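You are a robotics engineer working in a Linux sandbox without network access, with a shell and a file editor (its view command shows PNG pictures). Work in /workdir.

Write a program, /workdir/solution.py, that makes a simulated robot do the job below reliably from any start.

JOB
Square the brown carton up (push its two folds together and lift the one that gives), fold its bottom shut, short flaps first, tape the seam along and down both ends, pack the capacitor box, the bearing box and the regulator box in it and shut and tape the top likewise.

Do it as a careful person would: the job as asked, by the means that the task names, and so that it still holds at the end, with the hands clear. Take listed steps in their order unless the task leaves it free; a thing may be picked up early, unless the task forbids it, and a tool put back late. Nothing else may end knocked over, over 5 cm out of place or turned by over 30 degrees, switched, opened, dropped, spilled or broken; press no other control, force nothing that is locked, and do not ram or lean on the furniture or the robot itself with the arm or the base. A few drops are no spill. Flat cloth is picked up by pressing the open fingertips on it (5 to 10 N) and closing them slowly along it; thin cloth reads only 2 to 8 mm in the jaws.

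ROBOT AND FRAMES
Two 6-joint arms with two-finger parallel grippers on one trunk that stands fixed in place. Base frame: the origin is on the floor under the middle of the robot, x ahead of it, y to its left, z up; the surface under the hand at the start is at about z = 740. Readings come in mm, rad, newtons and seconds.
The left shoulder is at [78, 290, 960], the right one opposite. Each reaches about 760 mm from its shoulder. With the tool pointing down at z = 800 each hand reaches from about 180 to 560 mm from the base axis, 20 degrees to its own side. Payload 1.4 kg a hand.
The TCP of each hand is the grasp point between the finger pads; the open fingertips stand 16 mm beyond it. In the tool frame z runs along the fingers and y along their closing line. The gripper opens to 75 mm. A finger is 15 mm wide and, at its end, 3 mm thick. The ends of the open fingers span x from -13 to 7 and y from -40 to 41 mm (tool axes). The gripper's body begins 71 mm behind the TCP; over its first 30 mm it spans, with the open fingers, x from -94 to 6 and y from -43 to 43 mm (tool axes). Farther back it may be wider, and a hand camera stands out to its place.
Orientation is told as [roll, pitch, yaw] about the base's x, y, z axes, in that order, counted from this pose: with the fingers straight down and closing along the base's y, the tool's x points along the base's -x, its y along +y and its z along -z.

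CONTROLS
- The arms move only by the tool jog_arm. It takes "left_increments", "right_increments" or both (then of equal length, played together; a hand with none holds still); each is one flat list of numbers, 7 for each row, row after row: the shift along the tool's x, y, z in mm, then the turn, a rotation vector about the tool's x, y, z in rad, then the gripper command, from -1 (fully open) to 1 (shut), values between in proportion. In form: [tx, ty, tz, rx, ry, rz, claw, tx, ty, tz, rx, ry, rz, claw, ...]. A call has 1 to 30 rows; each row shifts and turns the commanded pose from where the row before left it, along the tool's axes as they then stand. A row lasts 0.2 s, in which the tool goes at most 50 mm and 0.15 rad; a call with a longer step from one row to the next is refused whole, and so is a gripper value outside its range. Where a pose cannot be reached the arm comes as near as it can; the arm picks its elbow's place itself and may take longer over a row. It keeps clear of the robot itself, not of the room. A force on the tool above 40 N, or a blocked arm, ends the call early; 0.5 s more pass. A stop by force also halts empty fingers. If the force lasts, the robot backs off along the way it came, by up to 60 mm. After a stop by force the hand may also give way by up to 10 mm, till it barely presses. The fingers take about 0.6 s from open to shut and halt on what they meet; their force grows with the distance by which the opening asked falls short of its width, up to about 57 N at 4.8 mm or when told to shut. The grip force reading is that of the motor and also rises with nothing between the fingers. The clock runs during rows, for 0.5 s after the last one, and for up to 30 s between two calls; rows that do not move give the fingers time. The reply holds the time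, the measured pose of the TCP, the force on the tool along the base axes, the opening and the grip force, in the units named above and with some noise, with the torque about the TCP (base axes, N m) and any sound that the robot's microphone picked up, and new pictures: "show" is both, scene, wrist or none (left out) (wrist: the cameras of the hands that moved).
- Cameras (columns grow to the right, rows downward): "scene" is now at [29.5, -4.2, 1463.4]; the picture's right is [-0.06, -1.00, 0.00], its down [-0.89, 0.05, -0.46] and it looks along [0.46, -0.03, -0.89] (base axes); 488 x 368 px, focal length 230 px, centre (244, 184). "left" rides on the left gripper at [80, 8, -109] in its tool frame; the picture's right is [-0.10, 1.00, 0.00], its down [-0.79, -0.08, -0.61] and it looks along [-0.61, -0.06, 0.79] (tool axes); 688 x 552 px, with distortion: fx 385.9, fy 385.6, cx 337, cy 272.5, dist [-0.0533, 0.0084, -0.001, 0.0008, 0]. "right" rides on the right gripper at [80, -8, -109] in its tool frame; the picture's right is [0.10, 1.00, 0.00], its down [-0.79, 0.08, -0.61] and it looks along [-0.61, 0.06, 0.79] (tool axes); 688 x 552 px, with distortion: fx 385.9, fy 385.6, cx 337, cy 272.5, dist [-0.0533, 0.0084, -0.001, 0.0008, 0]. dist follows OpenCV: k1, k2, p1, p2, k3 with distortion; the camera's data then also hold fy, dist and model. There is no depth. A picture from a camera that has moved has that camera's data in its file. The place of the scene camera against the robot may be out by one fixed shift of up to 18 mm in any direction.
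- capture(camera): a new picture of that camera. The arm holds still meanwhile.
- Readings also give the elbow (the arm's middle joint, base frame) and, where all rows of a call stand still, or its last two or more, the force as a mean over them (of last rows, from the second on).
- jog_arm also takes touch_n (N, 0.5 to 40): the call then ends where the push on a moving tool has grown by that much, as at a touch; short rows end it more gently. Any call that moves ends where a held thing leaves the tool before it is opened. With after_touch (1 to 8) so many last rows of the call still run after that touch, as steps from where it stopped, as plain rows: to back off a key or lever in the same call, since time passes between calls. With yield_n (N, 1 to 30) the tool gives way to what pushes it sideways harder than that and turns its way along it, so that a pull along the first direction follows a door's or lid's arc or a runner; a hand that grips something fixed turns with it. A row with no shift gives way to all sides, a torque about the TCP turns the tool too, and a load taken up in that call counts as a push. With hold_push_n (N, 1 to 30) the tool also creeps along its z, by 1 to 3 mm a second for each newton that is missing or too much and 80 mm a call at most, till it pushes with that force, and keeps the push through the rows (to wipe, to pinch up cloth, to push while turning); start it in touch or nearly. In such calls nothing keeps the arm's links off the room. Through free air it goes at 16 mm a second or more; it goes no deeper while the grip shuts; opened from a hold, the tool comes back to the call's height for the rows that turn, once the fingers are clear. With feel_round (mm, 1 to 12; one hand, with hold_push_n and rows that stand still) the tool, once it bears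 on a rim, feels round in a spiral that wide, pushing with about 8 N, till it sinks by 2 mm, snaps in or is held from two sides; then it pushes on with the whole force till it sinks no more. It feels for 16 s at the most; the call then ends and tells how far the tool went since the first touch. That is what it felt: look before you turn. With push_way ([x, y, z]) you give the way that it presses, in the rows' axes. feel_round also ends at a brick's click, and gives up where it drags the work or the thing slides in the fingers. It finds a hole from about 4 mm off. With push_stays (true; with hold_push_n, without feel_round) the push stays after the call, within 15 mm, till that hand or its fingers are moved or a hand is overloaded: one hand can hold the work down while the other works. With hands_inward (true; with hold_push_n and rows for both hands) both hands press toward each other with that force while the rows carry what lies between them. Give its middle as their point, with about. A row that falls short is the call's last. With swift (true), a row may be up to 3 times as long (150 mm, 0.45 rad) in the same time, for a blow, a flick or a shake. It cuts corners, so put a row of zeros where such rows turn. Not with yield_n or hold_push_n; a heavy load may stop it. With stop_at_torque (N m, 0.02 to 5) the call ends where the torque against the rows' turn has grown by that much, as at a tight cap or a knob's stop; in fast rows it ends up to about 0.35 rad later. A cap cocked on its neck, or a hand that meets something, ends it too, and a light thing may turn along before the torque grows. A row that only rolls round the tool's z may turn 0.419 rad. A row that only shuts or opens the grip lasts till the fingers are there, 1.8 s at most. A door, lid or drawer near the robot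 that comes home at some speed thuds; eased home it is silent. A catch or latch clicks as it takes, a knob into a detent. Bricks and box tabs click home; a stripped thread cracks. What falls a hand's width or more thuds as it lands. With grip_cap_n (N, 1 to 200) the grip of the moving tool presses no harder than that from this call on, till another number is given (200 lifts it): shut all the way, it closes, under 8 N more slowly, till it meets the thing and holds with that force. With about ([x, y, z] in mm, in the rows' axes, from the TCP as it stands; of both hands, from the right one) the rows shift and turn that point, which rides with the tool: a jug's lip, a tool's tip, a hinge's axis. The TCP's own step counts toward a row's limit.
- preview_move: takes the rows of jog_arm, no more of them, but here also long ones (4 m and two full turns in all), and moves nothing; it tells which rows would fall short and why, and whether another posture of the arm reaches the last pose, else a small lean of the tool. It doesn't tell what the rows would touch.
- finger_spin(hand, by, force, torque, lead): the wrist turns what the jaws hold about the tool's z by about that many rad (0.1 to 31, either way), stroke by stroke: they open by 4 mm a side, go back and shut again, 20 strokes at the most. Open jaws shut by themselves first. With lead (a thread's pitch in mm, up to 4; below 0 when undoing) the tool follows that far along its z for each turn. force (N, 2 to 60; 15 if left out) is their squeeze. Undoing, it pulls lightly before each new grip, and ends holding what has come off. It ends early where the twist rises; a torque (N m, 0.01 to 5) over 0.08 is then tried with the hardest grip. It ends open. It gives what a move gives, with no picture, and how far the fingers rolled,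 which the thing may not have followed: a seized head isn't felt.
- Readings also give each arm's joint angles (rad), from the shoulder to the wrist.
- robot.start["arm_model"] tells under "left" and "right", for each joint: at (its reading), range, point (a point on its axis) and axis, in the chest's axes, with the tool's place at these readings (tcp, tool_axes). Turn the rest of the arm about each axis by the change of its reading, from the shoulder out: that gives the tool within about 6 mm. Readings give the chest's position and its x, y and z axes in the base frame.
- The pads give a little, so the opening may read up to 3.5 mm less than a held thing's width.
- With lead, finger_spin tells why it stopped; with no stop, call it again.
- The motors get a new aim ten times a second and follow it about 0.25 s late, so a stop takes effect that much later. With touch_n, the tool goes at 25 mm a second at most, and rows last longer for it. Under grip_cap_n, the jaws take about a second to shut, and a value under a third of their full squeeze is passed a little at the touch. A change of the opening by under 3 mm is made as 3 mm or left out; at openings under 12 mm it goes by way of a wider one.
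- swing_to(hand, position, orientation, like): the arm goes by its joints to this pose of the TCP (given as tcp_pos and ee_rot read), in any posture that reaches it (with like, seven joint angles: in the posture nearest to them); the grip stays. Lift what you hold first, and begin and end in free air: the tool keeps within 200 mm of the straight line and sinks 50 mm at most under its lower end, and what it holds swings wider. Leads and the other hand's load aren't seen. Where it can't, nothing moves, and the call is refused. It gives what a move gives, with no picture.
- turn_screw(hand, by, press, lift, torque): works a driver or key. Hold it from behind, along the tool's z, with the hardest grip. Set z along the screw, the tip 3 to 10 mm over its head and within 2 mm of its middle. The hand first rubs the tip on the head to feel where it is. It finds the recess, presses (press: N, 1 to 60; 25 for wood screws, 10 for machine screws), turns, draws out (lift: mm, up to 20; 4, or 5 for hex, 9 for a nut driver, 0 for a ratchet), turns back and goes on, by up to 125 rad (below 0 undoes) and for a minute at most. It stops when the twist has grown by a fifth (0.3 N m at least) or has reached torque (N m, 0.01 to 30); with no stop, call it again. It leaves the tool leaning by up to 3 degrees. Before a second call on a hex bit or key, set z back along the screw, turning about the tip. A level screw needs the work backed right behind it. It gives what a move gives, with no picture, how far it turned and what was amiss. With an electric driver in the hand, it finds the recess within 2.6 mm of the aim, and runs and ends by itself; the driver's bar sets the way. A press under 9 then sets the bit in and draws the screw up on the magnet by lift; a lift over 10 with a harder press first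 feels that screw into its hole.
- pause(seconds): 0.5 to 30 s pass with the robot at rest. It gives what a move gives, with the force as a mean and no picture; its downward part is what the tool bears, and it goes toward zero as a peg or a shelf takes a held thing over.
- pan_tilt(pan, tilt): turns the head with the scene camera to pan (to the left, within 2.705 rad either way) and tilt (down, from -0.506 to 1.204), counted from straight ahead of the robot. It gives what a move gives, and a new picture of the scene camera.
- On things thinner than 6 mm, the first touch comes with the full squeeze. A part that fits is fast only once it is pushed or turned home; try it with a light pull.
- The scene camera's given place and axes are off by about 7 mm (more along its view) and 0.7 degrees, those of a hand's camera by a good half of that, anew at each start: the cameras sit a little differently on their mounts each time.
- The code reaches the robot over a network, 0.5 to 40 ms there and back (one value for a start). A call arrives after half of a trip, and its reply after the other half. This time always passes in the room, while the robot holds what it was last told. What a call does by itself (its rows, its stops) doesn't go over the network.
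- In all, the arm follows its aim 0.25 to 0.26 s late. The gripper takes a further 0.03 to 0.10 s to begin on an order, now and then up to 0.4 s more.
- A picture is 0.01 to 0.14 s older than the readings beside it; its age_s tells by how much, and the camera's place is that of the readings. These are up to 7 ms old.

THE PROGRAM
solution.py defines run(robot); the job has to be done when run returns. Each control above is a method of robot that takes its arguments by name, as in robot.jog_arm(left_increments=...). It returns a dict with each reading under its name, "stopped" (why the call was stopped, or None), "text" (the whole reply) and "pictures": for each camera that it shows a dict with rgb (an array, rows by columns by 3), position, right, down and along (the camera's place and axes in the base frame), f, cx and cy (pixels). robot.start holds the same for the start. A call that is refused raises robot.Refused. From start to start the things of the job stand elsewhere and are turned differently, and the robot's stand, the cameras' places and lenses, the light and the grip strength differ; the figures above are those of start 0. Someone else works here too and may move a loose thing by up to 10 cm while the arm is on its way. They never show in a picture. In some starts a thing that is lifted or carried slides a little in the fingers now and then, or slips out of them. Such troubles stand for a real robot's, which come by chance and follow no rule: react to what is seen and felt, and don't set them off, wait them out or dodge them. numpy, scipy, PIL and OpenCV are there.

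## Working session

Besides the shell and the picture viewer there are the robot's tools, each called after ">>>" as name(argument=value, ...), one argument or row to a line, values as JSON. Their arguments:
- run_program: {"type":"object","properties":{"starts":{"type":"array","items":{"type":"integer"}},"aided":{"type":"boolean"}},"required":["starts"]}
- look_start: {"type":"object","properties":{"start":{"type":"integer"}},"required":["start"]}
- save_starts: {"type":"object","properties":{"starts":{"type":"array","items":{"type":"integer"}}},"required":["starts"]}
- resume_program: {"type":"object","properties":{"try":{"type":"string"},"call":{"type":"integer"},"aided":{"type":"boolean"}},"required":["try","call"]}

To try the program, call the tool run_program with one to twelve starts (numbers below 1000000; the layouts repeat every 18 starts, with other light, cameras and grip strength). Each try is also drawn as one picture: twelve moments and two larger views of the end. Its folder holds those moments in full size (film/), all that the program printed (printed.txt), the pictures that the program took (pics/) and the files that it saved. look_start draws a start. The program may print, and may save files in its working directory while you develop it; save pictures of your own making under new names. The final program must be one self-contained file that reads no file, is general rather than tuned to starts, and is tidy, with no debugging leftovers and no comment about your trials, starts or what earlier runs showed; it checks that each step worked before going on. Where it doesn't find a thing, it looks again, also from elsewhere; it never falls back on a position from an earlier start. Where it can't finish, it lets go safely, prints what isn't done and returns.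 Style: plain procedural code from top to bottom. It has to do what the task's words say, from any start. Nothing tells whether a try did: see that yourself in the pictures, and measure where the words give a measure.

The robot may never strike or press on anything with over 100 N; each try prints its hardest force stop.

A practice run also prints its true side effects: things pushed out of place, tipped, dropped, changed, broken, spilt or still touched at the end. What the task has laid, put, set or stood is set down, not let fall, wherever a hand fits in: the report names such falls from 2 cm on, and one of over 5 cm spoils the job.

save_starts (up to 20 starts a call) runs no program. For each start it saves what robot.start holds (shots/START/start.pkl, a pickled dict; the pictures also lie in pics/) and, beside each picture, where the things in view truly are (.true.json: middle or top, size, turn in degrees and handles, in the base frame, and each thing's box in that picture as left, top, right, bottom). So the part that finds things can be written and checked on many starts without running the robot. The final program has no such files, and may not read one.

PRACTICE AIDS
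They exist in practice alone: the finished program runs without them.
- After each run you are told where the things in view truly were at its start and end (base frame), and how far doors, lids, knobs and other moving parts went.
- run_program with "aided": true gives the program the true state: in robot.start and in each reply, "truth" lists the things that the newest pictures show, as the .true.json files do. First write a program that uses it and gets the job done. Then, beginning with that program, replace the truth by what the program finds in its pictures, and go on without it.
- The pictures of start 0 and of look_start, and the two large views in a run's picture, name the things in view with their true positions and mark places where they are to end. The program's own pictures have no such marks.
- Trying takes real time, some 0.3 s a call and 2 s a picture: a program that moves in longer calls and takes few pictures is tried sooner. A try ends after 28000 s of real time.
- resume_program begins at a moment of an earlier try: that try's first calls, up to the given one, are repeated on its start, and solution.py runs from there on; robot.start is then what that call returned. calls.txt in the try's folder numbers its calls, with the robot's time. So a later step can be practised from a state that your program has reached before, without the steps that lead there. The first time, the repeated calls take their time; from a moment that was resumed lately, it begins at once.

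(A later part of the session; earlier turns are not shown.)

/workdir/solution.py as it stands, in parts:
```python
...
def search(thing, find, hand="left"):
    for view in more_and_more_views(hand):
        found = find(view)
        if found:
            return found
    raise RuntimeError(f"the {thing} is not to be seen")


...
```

>>> run_program(
  starts=[156,157,158,159,160,161,162,163,164,165,166,167],
)

```text
start 156: the program ran to its end; ended at 892 s after 606 calls; force stops 0; side effects: none; picture: runs/131_start156/film.png
truly, at the start (base frame, mm): brown carton middle [437.0, -228.0, 742.0], turned -83.0 degrees; capacitor box middle [405.0, -35.0, 758.0], turned -55.0 degrees; brown carton inside top [393.0, -233.0, 818.0], turned -83.0 degrees; bearing box middle [550.0, -30.0, 754.0], turned -40.0 degrees; regulator box middle [605.0, 68.0, 762.0], turned -153.0 degrees; brown carton front bottom flap middle [349.0, -239.0, 742.0], turned to 0.0 degrees (shut 90.0, open 0.0); brown carton left bottom flap middle [349.0, -203.0, 748.0], turned to 0.0 degrees (shut 90.0, open 0.0); brown carton back bottom flap middle [367.0, -387.0, 751.0], turned to 0.0 degrees (shut 90.0, open 0.0); brown carton left wall middle [433.0, -193.0, 748.0], turned to 2.0 degrees (shut 90.0, open 0.0); brown carton back wall middle [455.0, -377.0, 751.0], turned to 178.0 degrees (shut 90.0, open 0.0); brown carton left top flap middle [517.0, -183.0, 748.0], turned to 0.0 degrees (shut 90.0, open 0.0); brown carton front top flap middle [525.0, -217.0, 742.0], turned to 0.0 degrees (shut 90.0, open 0.0); brown carton back top flap middle [543.0, -366.0, 751.0], turned to 0.0 degrees (shut 90.0, open 0.0)
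truly, at the end (base frame, mm): brown carton middle [518.0, -80.0, 792.0], turned -92.0 degrees; red tape gun middle [488.0, -637.0, 769.0], turned 4.0 degrees; brown carton left wall middle [445.0, 32.0, 792.0], turned to 87.8 degrees (shut 90.0, open 0.0); brown carton right wall middle [437.0, -192.0, 792.0], turned to 87.8 degrees (shut 90.0, open 0.0)
truly, parts that move: brown carton front bottom flap turns from 90 (shut) to 0 (open) degrees: 0 at the start, -12.5 to 90.3 on the way, 90.1 at the end; brown carton left bottom flap turns from 90 (shut) to 0 (open) degrees: 0 at the start, 0 to 166.9 on the way, 89.7 at the end; brown carton back bottom flap turns from 90 (shut) to 0 (open) degrees: 0 at the start, -5.8 to 90.3 on the way, 90.1 at the end; brown carton left wall turns from 90 (shut) to 0 (open) degrees: 2 at the start, 2 to 133.3 on the way, 87.8 at the end; brown carton back wall turns from 90 (shut) to 0 (open) degrees: 178 at the start, 46.7 to 178 on the way, 92.2 at the end; brown carton left top flap turns from 90 (shut) to 0 (open) degrees: 0 at the start, -1.6 to 164.8 on the way, 91.3 at the end; brown carton front top flap turns from 90 (shut) to 0 (open) degrees: 0 at the start, -6 to 90.4 on the way, 90.3 at the end; brown carton back top flap turns from 90 (shut) to 0 (open) degrees: 0 at the start, -7.5 to 90.5 on the way, 90.4 at the end
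The carton is packed, shut and taped.

start 157: the program ran to its end; ended at 848 s after 577 calls; force stops 0; side effects: none; picture: runs/131_start157/film.png
truly, at the start (base frame, mm): capacitor box middle [257.0, 167.0, 758.0], turned -68.0 degrees; brown carton inside top [425.0, -78.0, 818.0], turned -102.0 degrees; bearing box middle [605.0, 115.0, 754.0], turned -73.0 degrees; regulator box middle [409.0, 190.0, 762.0], turned 120.0 degrees; brown carton back bottom flap middle [350.0, -215.0, 751.0], turned to 0.0 degrees (shut 90.0, open 0.0); brown carton front bottom flap middle [381.0, -69.0, 742.0], turned to 0.0 degrees (shut 90.0, open 0.0); brown carton left bottom flap middle [392.0, -35.0, 748.0], turned to 0.0 degrees (shut 90.0, open 0.0); brown carton back wall middle [437.0, -234.0, 751.0], turned to 178.0 degrees (shut 90.0, open 0.0); brown carton left wall middle [475.0, -53.0, 748.0], turned to 2.0 degrees (shut 90.0, open 0.0); brown carton back top flap middle [524.0, -252.0, 751.0], turned to 0.0 degrees (shut 90.0, open 0.0); brown carton front top flap middle [555.0, -106.0, 742.0], turned to 0.0 degrees (shut 90.0, open 0.0); brown carton left top flap middle [559.0, -70.0, 748.0], turned to 0.0 degrees (shut 90.0, open 0.0)
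truly, at the end (base frame, mm): brown carton middle [513.0, -64.0, 792.0], turned -88.0 degrees; red tape gun middle [414.0, -573.0, 769.0], turned 13.0 degrees; brown carton left wall middle [433.0, 42.0, 792.0], turned to 87.4 degrees (shut 90.0, open 0.0); brown carton left top flap middle [436.0, 4.0, 834.0], turned to 97.0 degrees (shut 90.0, open 0.0)
truly, parts that move: brown carton back bottom flap turns from 90 (shut) to 0 (open) degrees: 0 at the start, -5.4 to 90.3 on the way, 90.1 at the end; brown carton front bottom flap turns from 90 (shut) to 0 (open) degrees: 0 at the start, -5.3 to 90.3 on the way, 90 at the end; brown carton left bottom flap turns from 90 (shut) to 0 (open) degrees: 0 at the start, 0 to 172 on the way, 93.5 at the end; brown carton back wall turns from 90 (shut) to 0 (open) degrees: 178 at the start, 45.5 to 178 on the way, 92.6 at the end; brown carton left wall turns from 90 (shut) to 0 (open) degrees: 2 at the start, 2 to 134.5 on the way, 87.4 at the end; brown carton back top flap turns from 90 (shut) to 0 (open) degrees: 0 at the start, -3 to 90.4 on the way, 90.4 at the end; brown carton front top flap turns from 90 (shut) to 0 (open) degrees: 0 at the start, -5 to 90.5 on the way, 90.5 at the end; brown carton left top flap turns from 90 (shut) to 0 (open) degrees: 0 at the start, 0 to 172 on the way, 97 at the end
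The carton is packed, shut and taped.

start 158: the program ran to its end; ended at 846 s after 581 calls; force stops 0; side effects: none; picture: runs/131_start158/film.png
truly, at the start (base frame, mm): brown carton middle [417.0, -188.0, 742.0], turned -61.0 degrees; capacitor box middle [414.0, 105.0, 758.0], turned -90.0 degrees; brown carton inside top [378.0, -210.0, 818.0], turned -61.0 degrees; bearing box middle [513.0, 166.0, 754.0], turned 126.0 degrees; regulator box middle [618.0, -21.0, 762.0], turned -139.0 degrees; brown carton left bottom flap middle [325.0, -199.0, 748.0], turned to 0.0 degrees (shut 90.0, open 0.0); brown carton front bottom flap middle [339.0, -231.0, 742.0], turned to 0.0 degrees (shut 90.0, open 0.0); brown carton left wall middle [400.0, -158.0, 748.0], turned to 2.0 degrees (shut 90.0, open 0.0); brown carton back bottom flap middle [412.0, -362.0, 751.0], turned to 0.0 degrees (shut 90.0, open 0.0); brown carton left top flap middle [474.0, -116.0, 748.0], turned to 0.0 degrees (shut 90.0, open 0.0); brown carton back wall middle [489.0, -319.0, 751.0], turned to 178.0 degrees (shut 90.0, open 0.0); brown carton front top flap middle [495.0, -145.0, 742.0], turned to 0.0 degrees (shut 90.0, open 0.0); brown carton back top flap middle [567.0, -276.0, 751.0], turned to 0.0 degrees (shut 90.0, open 0.0)
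truly, at the end (base frame, mm): brown carton middle [517.0, -62.0, 792.0], turned -87.0 degrees; red tape gun middle [467.0, -625.0, 769.0], turned 3.0 degrees; brown carton left wall middle [435.0, 42.0, 792.0], turned to 87.4 degrees (shut 90.0, open 0.0); brown carton left top flap middle [438.0, 5.0, 835.0], turned to 96.5 degrees (shut 90.0, open 0.0)
truly, parts that move: brown carton left bottom flap turns from 90 (shut) to 0 (open) degrees: 0 at the start, 0 to 172 on the way, 89.8 at the end; brown carton front bottom flap turns from 90 (shut) to 0 (open) degrees: 0 at the start, -7.9 to 90.4 on the way, 90.1 at the end; brown carton left wall turns from 90 (shut) to 0 (open) degrees: 2 at the start, 2 to 135 on the way, 87.4 at the end; brown carton back bottom flap turns from 90 (shut) to 0 (open) degrees: 0 at the start, -5 to 90.3 on the way, 90.2 at the end; brown carton left top flap turns from 90 (shut) to 0 (open) degrees: 0 at the start, 0 to 172 on the way, 96.5 at the end; brown carton back wall turns from 90 (shut) to 0 (open) degrees: 178 at the start, 45 to 178 on the way, 92.6 at the end; brown carton front top flap turns from 90 (shut) to 0 (open) degrees: 0 at the start, -5.5 to 90.1 on the way, 90.1 at the end; brown carton back top flap turns from 90 (shut) to 0 (open) degrees: 0 at the start, -4.7 to 90.4 on the way, 90.3 at the end
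The carton is packed, shut and taped.

start 159: the program ran to its end; ended at 858 s after 593 calls; force stops 0; side effects: none; picture: runs/131_start159/film.png
truly, at the start (base frame, mm): brown carton middle [350.0, 5.0, 742.0], turned -85.0 degrees; capacitor box middle [532.0, 264.0, 758.0], turned 0.0 degrees; brown carton inside top [306.0, 2.0, 818.0], turned -85.0 degrees; bearing box middle [614.0, 100.0, 754.0], turned 90.0 degrees; regulator box middle [438.0, 223.0, 762.0], turned 109.0 degrees; brown carton front bottom flap middle [262.0, -2.0, 742.0], turned to 0.0 degrees (shut 90.0, open 0.0); brown carton back bottom flap middle [274.0, -151.0, 751.0], turned to 0.0 degrees (shut 90.0, open 0.0); brown carton left bottom flap middle [263.0, 33.0, 748.0], turned to 0.0 degrees (shut 90.0, open 0.0); brown carton back wall middle [362.0, -144.0, 751.0], turned to 178.0 degrees (shut 90.0, open 0.0); brown carton left wall middle [348.0, 40.0, 748.0], turned to 2.0 degrees (shut 90.0, open 0.0); brown carton front top flap middle [439.0, 12.0, 742.0], turned to 0.0 degrees (shut 90.0, open 0.0); brown carton back top flap middle [451.0, -137.0, 751.0], turned to 0.0 degrees (shut 90.0, open 0.0); brown carton left top flap middle [432.0, 47.0, 748.0], turned to 0.0 degrees (shut 90.0, open 0.0)
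truly, at the end (base frame, mm): brown carton middle [511.0, -66.0, 792.0], turned -88.0 degrees; red tape gun middle [532.0, -499.0, 769.0], turned 25.0 degrees; brown carton left wall middle [429.0, 40.0, 792.0], turned to 88.1 degrees (shut 90.0, open 0.0); brown carton left top flap middle [432.0, 2.0, 836.0], turned to 95.2 degrees (shut 90.0, open 0.0)
truly, parts that move: brown carton front bottom flap turns from 90 (shut) to 0 (open) degrees: 0 at the start, -7.6 to 90.5 on the way, 90.2 at the end; brown carton back bottom flap turns from 90 (shut) to 0 (open) degrees: 0 at the start, -5.4 to 90.4 on the way, 90.2 at the end; brown carton left bottom flap turns from 90 (shut) to 0 (open) degrees: 0 at the start, 0 to 172 on the way, 90.5 at the end; brown carton back wall turns from 90 (shut) to 0 (open) degrees: 178 at the start, 45 to 178 on the way, 91.9 at the end; brown carton left wall turns from 90 (shut) to 0 (open) degrees: 2 at the start, 2 to 135 on the way, 88.1 at the end; brown carton front top flap turns from 90 (shut) to 0 (open) degrees: 0 at the start, -5 to 90.5 on the way, 90.5 at the end; brown carton back top flap turns from 90 (shut) to 0 (open) degrees: 0 at the start, -4.7 to 90.5 on the way, 90.4 at the end; brown carton left top flap turns from 90 (shut) to 0 (open) degrees: 0 at the start, 0 to 172 on the way, 95.2 at the end
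The carton is packed, shut and taped.

start 160: the program ran to its end; ended at 856 s after 599 calls; force stops 0; side effects: none; picture: runs/131_start160/film.png
truly, at the start (base frame, mm): brown carton middle [375.0, -67.0, 742.0], turned -87.0 degrees; capacitor box middle [365.0, 196.0, 758.0], turned -130.0 degrees; brown carton inside top [330.0, -69.0, 818.0], turned -87.0 degrees; bearing box middle [471.0, 190.0, 754.0], turned 100.0 degrees; regulator box middle [423.0, 92.0, 762.0], turned 172.0 degrees; brown carton back bottom flap middle [293.0, -221.0, 751.0], turned to 0.0 degrees (shut 90.0, open 0.0); brown carton front bottom flap middle [286.0, -72.0, 742.0], turned to 0.0 degrees (shut 90.0, open 0.0); brown carton left bottom flap middle [288.0, -36.0, 748.0], turned to 0.0 degrees (shut 90.0, open 0.0); brown carton back wall middle [382.0, -217.0, 751.0], turned to 178.0 degrees (shut 90.0, open 0.0); brown carton left wall middle [373.0, -32.0, 748.0], turned to 2.0 degrees (shut 90.0, open 0.0); brown carton left top flap middle [458.0, -28.0, 748.0], turned to 0.0 degrees (shut 90.0, open 0.0); brown carton back top flap middle [471.0, -213.0, 751.0], turned to 0.0 degrees (shut 90.0, open 0.0); brown carton front top flap middle [463.0, -63.0, 742.0], turned to 0.0 degrees (shut 90.0, open 0.0); red tape gun middle [374.0, -470.0, 769.0], turned 10.0 degrees
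truly, at the end (base frame, mm): brown carton middle [512.0, -77.0, 792.0], turned -91.0 degrees; red tape gun middle [373.0, -470.0, 769.0], turned 11.0 degrees; brown carton left wall middle [437.0, 35.0, 792.0], turned to 88.4 degrees (shut 90.0, open 0.0)
truly, parts that move: brown carton back bottom flap turns from 90 (shut) to 0 (open) degrees: 0 at the start, -4.8 to 90.4 on the way, 90 at the end; brown carton front bottom flap turns from 90 (shut) to 0 (open) degrees: 0 at the start, -9.8 to 90.4 on the way, 90.1 at the end; brown carton left bottom flap turns from 90 (shut) to 0 (open) degrees: 0 at the start, 0 to 164.5 on the way, 89.7 at the end; brown carton back wall turns from 90 (shut) to 0 (open) degrees: 178 at the start, 45 to 178 on the way, 91.6 at the end; brown carton left wall turns from 90 (shut) to 0 (open) degrees: 2 at the start, 2 to 135 on the way, 88.4 at the end; brown carton left top flap turns from 90 (shut) to 0 (open) degrees: 0 at the start, -3.7 to 162.9 on the way, 91.7 at the end; brown carton back top flap turns from 90 (shut) to 0 (open) degrees: 0 at the start, -7.2 to 90.5 on the way, 90.5 at the end; brown carton front top flap turns from 90 (shut) to 0 (open) degrees: 0 at the start, -3.6 to 90.4 on the way, 90.4 at the end
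The carton is packed, shut and taped.

start 161: the program ran to its end; ended at 965 s after 634 calls; force stops 0; side effects: none; picture: runs/131_start161/film.png
truly, at the start (base frame, mm): brown carton middle [290.0, -25.0, 742.0], turned -90.0 degrees; capacitor box middle [392.0, 158.0, 758.0], turned -68.0 degrees; brown carton inside top [245.0, -25.0, 818.0], turned -90.0 degrees; bearing box middle [414.0, 297.0, 754.0], turned 44.0 degrees; regulator box middle [501.0, 176.0, 762.0], turned 169.0 degrees; brown carton back wall middle [290.0, -175.0, 751.0], turned to 178.0 degrees (shut 90.0, open 0.0); brown carton back top flap middle [379.0, -175.0, 751.0], turned to 0.0 degrees (shut 90.0, open 0.0); brown carton front top flap middle [379.0, -25.0, 742.0], turned to 0.0 degrees (shut 90.0, open 0.0); brown carton left wall middle [290.0, 10.0, 748.0], turned to 2.0 degrees (shut 90.0, open 0.0); brown carton left top flap middle [375.0, 10.0, 748.0], turned to 0.0 degrees (shut 90.0, open 0.0); brown carton back bottom flap middle [201.0, -175.0, 751.0], turned to 0.0 degrees (shut 90.0, open 0.0); brown carton front bottom flap middle [201.0, -25.0, 742.0], turned to 0.0 degrees (shut 90.0, open 0.0); brown carton left bottom flap middle [205.0, 10.0, 748.0], turned to 0.0 degrees (shut 90.0, open 0.0); carton leaflet middle [669.0, -100.0, 873.0], turned -90.0 degrees; red tape gun middle [304.0, -466.0, 769.0], turned 10.0 degrees
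truly, at the end (base frame, mm): brown carton middle [503.0, -61.0, 792.0], turned -86.0 degrees; red tape gun middle [303.0, -468.0, 769.0], turned 7.0 degrees; brown carton left wall middle [419.0, 42.0, 792.0], turned to 87.4 degrees (shut 90.0, open 0.0); brown carton left top flap middle [423.0, 4.0, 836.0], turned to 95.1 degrees (shut 90.0, open 0.0)
truly, parts that move: brown carton back wall turns from 90 (shut) to 0 (open) degrees: 178 at the start, 45 to 178 on the way, 92.6 at the end; brown carton back top flap turns from 90 (shut) to 0 (open) degrees: 0 at the start, -4.8 to 90.3 on the way, 90.3 at the end; brown carton front top flap turns from 90 (shut) to 0 (open) degrees: 0 at the start, -6.1 to 90.5 on the way, 90.4 at the end; brown carton left wall turns from 90 (shut) to 0 (open) degrees: 2 at the start, 2 to 135 on the way, 87.4 at the end; brown carton left top flap turns from 90 (shut) to 0 (open) degrees: 0 at the start, -2.3 to 172 on the way, 95.1 at the end; brown carton back bottom flap turns from 90 (shut) to 0 (open) degrees: 0 at the start, -6.8 to 90.3 on the way, 90.1 at the end; brown carton front bottom flap turns from 90 (shut) to 0 (open) degrees: 0 at the start, -3.9 to 90.3 on the way, 90.1 at the end; brown carton left bottom flap turns from 90 (shut) to 0 (open) degrees: 0 at the start, 0 to 172 on the way, 94.6 at the end
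The carton is packed, shut and taped.

start 162: the program ran to its end; ended at 854 s after 583 calls; force stops 0; side effects: none; picture: runs/131_start162/film.png
truly, at the start (base frame, mm): brown carton middle [332.0, -89.0, 742.0], turned -85.0 degrees; capacitor box middle [369.0, 84.0, 758.0], turned -72.0 degrees; brown carton inside top [288.0, -93.0, 818.0], turned -85.0 degrees; bearing box middle [536.0, 183.0, 754.0], turned 44.0 degrees; regulator box middle [416.0, 187.0, 762.0], turned 102.0 degrees; brown carton front bottom flap middle [244.0, -97.0, 742.0], turned to 0.0 degrees (shut 90.0, open 0.0); brown carton back bottom flap middle [257.0, -246.0, 751.0], turned to 0.0 degrees (shut 90.0, open 0.0); brown carton back wall middle [346.0, -238.0, 751.0], turned to 178.0 degrees (shut 90.0, open 0.0); brown carton left bottom flap middle [245.0, -62.0, 748.0], turned to 0.0 degrees (shut 90.0, open 0.0); brown carton left wall middle [329.0, -54.0, 748.0], turned to 2.0 degrees (shut 90.0, open 0.0); brown carton left top flap middle [414.0, -46.0, 748.0], turned to 0.0 degrees (shut 90.0, open 0.0); brown carton front top flap middle [421.0, -81.0, 742.0], turned to 0.0 degrees (shut 90.0, open 0.0); brown carton back top flap middle [434.0, -230.0, 751.0], turned to 0.0 degrees (shut 90.0, open 0.0); red tape gun middle [426.0, -434.0, 769.0], turned 14.0 degrees
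truly, at the end (base frame, mm): brown carton middle [505.0, -66.0, 792.0], turned -88.0 degrees; red tape gun middle [432.0, -436.0, 769.0], turned 9.0 degrees; brown carton left wall middle [425.0, 41.0, 792.0], turned to 87.4 degrees (shut 90.0, open 0.0); brown carton left top flap middle [427.0, 3.0, 836.0], turned to 95.0 degrees (shut 90.0, open 0.0)
truly, parts that move: brown carton front bottom flap turns from 90 (shut) to 0 (open) degrees: 0 at the start, -5.5 to 90.3 on the way, 90 at the end; brown carton back bottom flap turns from 90 (shut) to 0 (open) degrees: 0 at the start, -6.1 to 90.3 on the way, 90 at the end; brown carton back wall turns from 90 (shut) to 0 (open) degrees: 178 at the start, 45.2 to 178 on the way, 92.6 at the end; brown carton left bottom flap turns from 90 (shut) to 0 (open) degrees: 0 at the start, 0 to 172 on the way, 89.7 at the end; brown carton left wall turns from 90 (shut) to 0 (open) degrees: 2 at the start, 2 to 134.8 on the way, 87.4 at the end; brown carton left top flap turns from 90 (shut) to 0 (open) degrees: 0 at the start, -2.3 to 172 on the way, 95 at the end; brown carton front top flap turns from 90 (shut) to 0 (open) degrees: 0 at the start, -6 to 90.5 on the way, 90.4 at the end; brown carton back top flap turns from 90 (shut) to 0 (open) degrees: 0 at the start, -7.1 to 90.3 on the way, 90.3 at the end
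The carton is packed, shut and taped.

start 163: the program ran to its end; ended at 896 s after 637 calls; force stops 0; side effects: none; picture: runs/131_start163/film.png
truly, at the start (base frame, mm): brown carton middle [445.0, -152.0, 742.0], turned -88.0 degrees; capacitor box middle [353.0, 257.0, 758.0], turned 151.0 degrees; brown carton inside top [401.0, -153.0, 818.0], turned -88.0 degrees; bearing box middle [486.0, 185.0, 754.0], turned -122.0 degrees; regulator box middle [378.0, 42.0, 762.0], turned 155.0 degrees; brown carton left bottom flap middle [359.0, -119.0, 748.0], turned to 0.0 degrees (shut 90.0, open 0.0); brown carton front bottom flap middle [356.0, -155.0, 742.0], turned to 0.0 degrees (shut 90.0, open 0.0); brown carton left wall middle [444.0, -116.0, 748.0], turned to 2.0 degrees (shut 90.0, open 0.0); brown carton back bottom flap middle [361.0, -304.0, 751.0], turned to 0.0 degrees (shut 90.0, open 0.0); brown carton back wall middle [450.0, -301.0, 751.0], turned to 178.0 degrees (shut 90.0, open 0.0); brown carton left top flap middle [529.0, -114.0, 748.0], turned to 0.0 degrees (shut 90.0, open 0.0); brown carton front top flap middle [534.0, -149.0, 742.0], turned to 0.0 degrees (shut 90.0, open 0.0); brown carton back top flap middle [539.0, -298.0, 751.0], turned to 0.0 degrees (shut 90.0, open 0.0)
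truly, at the end (base frame, mm): brown carton middle [519.0, -76.0, 792.0], turned -91.0 degrees; red tape gun middle [469.0, -522.0, 769.0], turned 11.0 degrees; brown carton left wall middle [443.0, 34.0, 792.0], turned to 88.0 degrees (shut 90.0, open 0.0); brown carton right wall middle [440.0, -190.0, 792.0], turned to 88.0 degrees (shut 90.0, open 0.0)
truly, parts that move: brown carton left bottom flap turns from 90 (shut) to 0 (open) degrees: 0 at the start, 0 to 170.5 on the way, 89.7 at the end; brown carton front bottom flap turns from 90 (shut) to 0 (open) degrees: 0 at the start, -8 to 90.3 on the way, 90 at the end; brown carton left wall turns from 90 (shut) to 0 (open) degrees: 2 at the start, 2 to 135 on the way, 88 at the end; brown carton back bottom flap turns from 90 (shut) to 0 (open) degrees: 0 at the start, -6 to 90.5 on the way, 90.1 at the end; brown carton back wall turns from 90 (shut) to 0 (open) degrees: 178 at the start, 45 to 178 on the way, 92 at the end; brown carton left top flap turns from 90 (shut) to 0 (open) degrees: 0 at the start, 0 to 166.8 on the way, 91.4 at the end; brown carton front top flap turns from 90 (shut) to 0 (open) degrees: 0 at the start, -4.9 to 90.2 on the way, 90.2 at the end; brown carton back top flap turns from 90 (shut) to 0 (open) degrees: 0 at the start, -6.6 to 90.5 on the way, 90.5 at the end
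The carton is packed, shut and taped.

start 164: the program ran to its end; ended at 945 s after 620 calls; force stops 0; side effects: none; picture: runs/131_start164/film.png
truly, at the start (base frame, mm): brown carton middle [472.0, -201.0, 742.0], turned -88.0 degrees; capacitor box middle [511.0, -22.0, 758.0], turned 82.0 degrees; brown carton inside top [428.0, -202.0, 818.0], turned -88.0 degrees; bearing box middle [266.0, 55.0, 754.0], turned 83.0 degrees; regulator box middle [365.0, -45.0, 762.0], turned -175.0 degrees; brown carton front bottom flap middle [384.0, -203.0, 742.0], turned to 0.0 degrees (shut 90.0, open 0.0); brown carton back bottom flap middle [388.0, -353.0, 751.0], turned to 0.0 degrees (shut 90.0, open 0.0); brown carton left bottom flap middle [387.0, -168.0, 748.0], turned to 0.0 degrees (shut 90.0, open 0.0); brown carton back wall middle [476.0, -351.0, 751.0], turned to 178.0 degrees (shut 90.0, open 0.0); brown carton left wall middle [471.0, -166.0, 748.0], turned to 2.0 degrees (shut 90.0, open 0.0); brown carton front top flap middle [561.0, -198.0, 742.0], turned to 0.0 degrees (shut 90.0, open 0.0); brown carton left top flap middle [556.0, -163.0, 748.0], turned to 0.0 degrees (shut 90.0, open 0.0); brown carton back top flap middle [565.0, -348.0, 751.0], turned to 0.0 degrees (shut 90.0, open 0.0); red tape gun middle [415.0, -621.0, 769.0], turned 24.0 degrees
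truly, at the end (base frame, mm): brown carton middle [510.0, -79.0, 792.0], turned -90.0 degrees; red tape gun middle [410.0, -616.0, 769.0], turned 28.0 degrees; brown carton left wall middle [433.0, 31.0, 792.0], turned to 88.7 degrees (shut 90.0, open 0.0)
truly, parts that move: brown carton front bottom flap turns from 90 (shut) to 0 (open) degrees: 0 at the start, -8.5 to 90.3 on the way, 90 at the end; brown carton back bottom flap turns from 90 (shut) to 0 (open) degrees: 0 at the start, -5.7 to 90.3 on the way, 90.1 at the end; brown carton left bottom flap turns from 90 (shut) to 0 (open) degrees: 0 at the start, 0 to 172 on the way, 89.7 at the end; brown carton back wall turns from 90 (shut) to 0 (open) degrees: 178 at the start, 45 to 178 on the way, 91.3 at the end; brown carton left wall turns from 90 (shut) to 0 (open) degrees: 2 at the start, 2 to 135 on the way, 88.7 at the end; brown carton front top flap turns from 90 (shut) to 0 (open) degrees: 0 at the start, -3.7 to 90.2 on the way, 90.2 at the end; brown carton left top flap turns from 90 (shut) to 0 (open) degrees: 0 at the start, -0.2 to 172 on the way, 90.5 at the end; brown carton back top flap turns from 90 (shut) to 0 (open) degrees: 0 at the start, -9.1 to 90.4 on the way, 90.3 at the end
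The carton is packed, shut and taped.

start 165: the program ran to its end; ended at 972 s after 658 calls; force stops 0; side effects: none; picture: runs/131_start165/film.png
truly, at the start (base frame, mm): capacitor box middle [516.0, -5.0, 758.0], turned 11.0 degrees; brown carton inside top [482.0, -195.0, 818.0], turned -103.0 degrees; bearing box middle [303.0, -87.0, 754.0], turned 14.0 degrees; regulator box middle [454.0, 195.0, 762.0], turned -26.0 degrees; brown carton front bottom flap middle [439.0, -185.0, 742.0], turned to 0.0 degrees (shut 90.0, open 0.0); brown carton back bottom flap middle [405.0, -331.0, 751.0], turned to 0.0 degrees (shut 90.0, open 0.0); brown carton left bottom flap middle [451.0, -152.0, 748.0], turned to 0.0 degrees (shut 90.0, open 0.0); brown carton right bottom flap middle [400.0, -366.0, 744.0], turned to -0.0 degrees (shut 90.0, open 0.0); brown carton back wall middle [491.0, -351.0, 751.0], turned to 178.0 degrees (shut 90.0, open 0.0); brown carton left wall middle [533.0, -171.0, 748.0], turned to 2.0 degrees (shut 90.0, open 0.0); brown carton front top flap middle [612.0, -226.0, 742.0], turned to 0.0 degrees (shut 90.0, open 0.0); brown carton left top flap middle [616.0, -191.0, 748.0], turned to 0.0 degrees (shut 90.0, open 0.0); brown carton back top flap middle [578.0, -372.0, 751.0], turned to 0.0 degrees (shut 90.0, open 0.0)
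truly, at the end (base frame, mm): brown carton middle [513.0, -70.0, 792.0], turned -90.0 degrees; red tape gun middle [482.0, -619.0, 769.0], turned -7.0 degrees; brown carton left wall middle [435.0, 38.0, 792.0], turned to 87.4 degrees (shut 90.0, open 0.0); brown carton left top flap middle [437.0, 0.0, 838.0], turned to 91.0 degrees (shut 90.0, open 0.0)
truly, parts that move: brown carton front bottom flap turns from 90 (shut) to 0 (open) degrees: 0 at the start, -5.5 to 90.3 on the way, 90 at the end; brown carton back bottom flap turns from 90 (shut) to 0 (open) degrees: 0 at the start, -4.7 to 90.3 on the way, 90.1 at the end; brown carton left bottom flap turns from 90 (shut) to 0 (open) degrees: 0 at the start, 0 to 172 on the way, 89.7 at the end; brown carton right bottom flap turns from 90 (shut) to 0 (open) degrees: -0 at the start, -0 to 157.3 on the way, 89.7 at the end; brown carton back wall turns from 90 (shut) to 0 (open) degrees: 178 at the start, 45 to 178 on the way, 92.6 at the end; brown carton left wall turns from 90 (shut) to 0 (open) degrees: 2 at the start, 2 to 135 on the way, 87.4 at the end; brown carton front top flap turns from 90 (shut) to 0 (open) degrees: 0 at the start, -5.7 to 90.3 on the way, 90.3 at the end; brown carton left top flap turns from 90 (shut) to 0 (open) degrees: 0 at the start, -0.7 to 169.8 on the way, 91 at the end
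The carton is packed, shut and taped.

start 166: the program ran to its end; ended at 831 s after 573 calls; force stops 0; side effects: none; picture: runs/131_start166/film.png
truly, at the start (base frame, mm): brown carton middle [440.0, -175.0, 742.0], turned -90.0 degrees; capacitor box middle [302.0, -25.0, 758.0], turned -4.0 degrees; brown carton inside top [395.0, -175.0, 818.0], turned -90.0 degrees; bearing box middle [430.0, 42.0, 754.0], turned 141.0 degrees; regulator box middle [361.0, 126.0, 762.0], turned -96.0 degrees; brown carton back bottom flap middle [351.0, -325.0, 751.0], turned to 0.0 degrees (shut 90.0, open 0.0); brown carton front bottom flap middle [351.0, -175.0, 742.0], turned to 0.0 degrees (shut 90.0, open 0.0); brown carton left bottom flap middle [355.0, -140.0, 748.0], turned to 0.0 degrees (shut 90.0, open 0.0); brown carton back wall middle [440.0, -325.0, 751.0], turned to 178.0 degrees (shut 90.0, open 0.0); brown carton left wall middle [440.0, -140.0, 748.0], turned to 2.0 degrees (shut 90.0, open 0.0); brown carton back top flap middle [529.0, -325.0, 751.0], turned to 0.0 degrees (shut 90.0, open 0.0); brown carton front top flap middle [529.0, -175.0, 742.0], turned to 0.0 degrees (shut 90.0, open 0.0); brown carton left top flap middle [525.0, -140.0, 748.0], turned to 0.0 degrees (shut 90.0, open 0.0); red tape gun middle [454.0, -616.0, 769.0], turned 10.0 degrees
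truly, at the end (base frame, mm): brown carton middle [510.0, -63.0, 792.0], turned -89.0 degrees; red tape gun middle [458.0, -621.0, 769.0], turned 15.0 degrees; brown carton left wall middle [430.0, 43.0, 792.0], turned to 87.4 degrees (shut 90.0, open 0.0); brown carton left top flap middle [433.0, 5.0, 836.0], turned to 95.5 degrees (shut 90.0, open 0.0)
truly, parts that move: brown carton back bottom flap turns from 90 (shut) to 0 (open) degrees: 0 at the start, -4.7 to 90.4 on the way, 90.1 at the end; brown carton front bottom flap turns from 90 (shut) to 0 (open) degrees: 0 at the start, -6.2 to 90.4 on the way, 90.2 at the end; brown carton left bottom flap turns from 90 (shut) to 0 (open) degrees: 0 at the start, 0 to 172 on the way, 90.2 at the end; brown carton back wall turns from 90 (shut) to 0 (open) degrees: 178 at the start, 45 to 178 on the way, 92.6 at the end; brown carton left wall turns from 90 (shut) to 0 (open) degrees: 2 at the start, 2 to 135 on the way, 87.4 at the end; brown carton back top flap turns from 90 (shut) to 0 (open) degrees: 0 at the start, -5.2 to 90.5 on the way, 90.4 at the end; brown carton front top flap turns from 90 (shut) to 0 (open) degrees: 0 at the start, -5.1 to 90.5 on the way, 90.4 at the end; brown carton left top flap turns from 90 (shut) to 0 (open) degrees: 0 at the start, -2.1 to 172 on the way, 95.5 at the end
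The carton is packed, shut and taped.

start 167: the program ran to its end; ended at 929 s after 648 calls; force stops 0; side effects: none; picture: runs/131_start167/film.png
truly, at the start (base frame, mm): brown carton middle [459.0, -12.0, 742.0], turned -102.0 degrees; capacitor box middle [323.0, 314.0, 758.0], turned -18.0 degrees; brown carton inside top [415.0, -3.0, 818.0], turned -102.0 degrees; bearing box middle [309.0, 151.0, 754.0], turned 96.0 degrees; regulator box middle [514.0, 247.0, 762.0], turned 131.0 degrees; brown carton back bottom flap middle [342.0, -141.0, 751.0], turned to 0.0 degrees (shut 90.0, open 0.0); brown carton back wall middle [429.0, -159.0, 751.0], turned to 178.0 degrees (shut 90.0, open 0.0); brown carton front bottom flap middle [372.0, 6.0, 742.0], turned to 0.0 degrees (shut 90.0, open 0.0); brown carton left bottom flap middle [383.0, 39.0, 748.0], turned to 0.0 degrees (shut 90.0, open 0.0); brown carton left wall middle [466.0, 22.0, 748.0], turned to 2.0 degrees (shut 90.0, open 0.0); brown carton back top flap middle [516.0, -177.0, 751.0], turned to 0.0 degrees (shut 90.0, open 0.0); brown carton front top flap middle [546.0, -30.0, 742.0], turned to 0.0 degrees (shut 90.0, open 0.0); brown carton left top flap middle [549.0, 5.0, 748.0], turned to 0.0 degrees (shut 90.0, open 0.0)
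truly, at the end (base frame, mm): brown carton middle [518.0, -60.0, 792.0], turned -86.0 degrees; red tape gun middle [529.0, -473.0, 769.0], turned 10.0 degrees; brown carton left wall middle [433.0, 43.0, 792.0], turned to 87.4 degrees (shut 90.0, open 0.0); brown carton left top flap middle [437.0, 5.0, 836.0], turned to 94.9 degrees (shut 90.0, open 0.0); brown carton right wall middle [450.0, -180.0, 792.0], turned to 87.4 degrees (shut 90.0, open 0.0)
truly, parts that move: brown carton back bottom flap turns from 90 (shut) to 0 (open) degrees: 0 at the start, -6.3 to 90.6 on the way, 90 at the end; brown carton back wall turns from 90 (shut) to 0 (open) degrees: 178 at the start, 46.2 to 178 on the way, 92.6 at the end; brown carton front bottom flap turns from 90 (shut) to 0 (open) degrees: 0 at the start, -2.9 to 90.5 on the way, 90.2 at the end; brown carton left bottom flap turns from 90 (shut) to 0 (open) degrees: 0 at the start, 0 to 172 on the way, 93.1 at the end; brown carton left wall turns from 90 (shut) to 0 (open) degrees: 2 at the start, 2 to 133.8 on the way, 87.4 at the end; brown carton back top flap turns from 90 (shut) to 0 (open) degrees: 0 at the start, -3.3 to 90.4 on the way, 90.3 at the end; brown carton front top flap turns from 90 (shut) to 0 (open) degrees: 0 at the start, -6.1 to 90.5 on the way, 90.4 at the end; brown carton left top flap turns from 90 (shut) to 0 (open) degrees: 0 at the start, -2 to 172 on the way, 94.9 at the end
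The carton is packed, shut and taped.
```

```bash
cd /workdir; cp solution.py dev/final_131.py; cp -r src dev/src_131; ls runs/131_start156/film; cat > dev/verify.py <<'E'
import cv2,glob,sys,re,numpy as np
def hsv(f): return cv2.cvtColor(cv2.imread(f),cv2.COLOR_BGR2HSV).astype(int)
def cnt(h,mid,sp,s): return int(((abs(h[...,0]*2-mid)<sp)&(h[...,1]>s)&(h[...,2]>25)).sum())
tiles=[]
for d in sorted(glob.glob(f'runs/{sys.argv[1]}_start*')):
    fs=sorted(glob.glob(d+'/pics/*.png')); seq=''.join(re.search(r'_(\w)\w*\.png',f.split('/')[-1])[1] for f in fs)
    # longest run of scene pictures = slide back, turn over, stand up
    m=max(re.finditer('s+',seq),key=lambda m:len(m[0]))
    bottom=fs[m.start()+8]
    # last left picture before the next right picture = last box sighted in the carton
    r=seq.index('r',m.end()); packed=fs[seq.rindex('l',0,r)]
    inside=fs[seq.rindex('l',0,r)+1]
    end=[f for f in fs if 'scene' in f][-1]
    a=cv2.resize(cv2.imread(bottom)[90:230,150:330],(245,190)); b=cv2.resize(cv2.imread(packed),(245,190)); c=cv2.resize(cv2.imread(end)[70:290,140:470],(285,190))
    cv2.putText(a,d[-3:],(3,15),0,.55,(0,0,255),2)
    tiles.append(np.hstack([a,b,c]))
cv2.imwrite('pics/s.png',np.vstack([np.hstack(tiles[i:i+2]) for i in range(0,len(tiles),2)]))
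E
python3 dev/verify.py 131
```

```text
00_0s.png
01_202s.png
02_405s.png
03_474s.png
04_558s.png
05_620s.png
06_658s.png
07_715s.png
08_776s.png
09_862s.png
10_877s.png
11_892s.png
```

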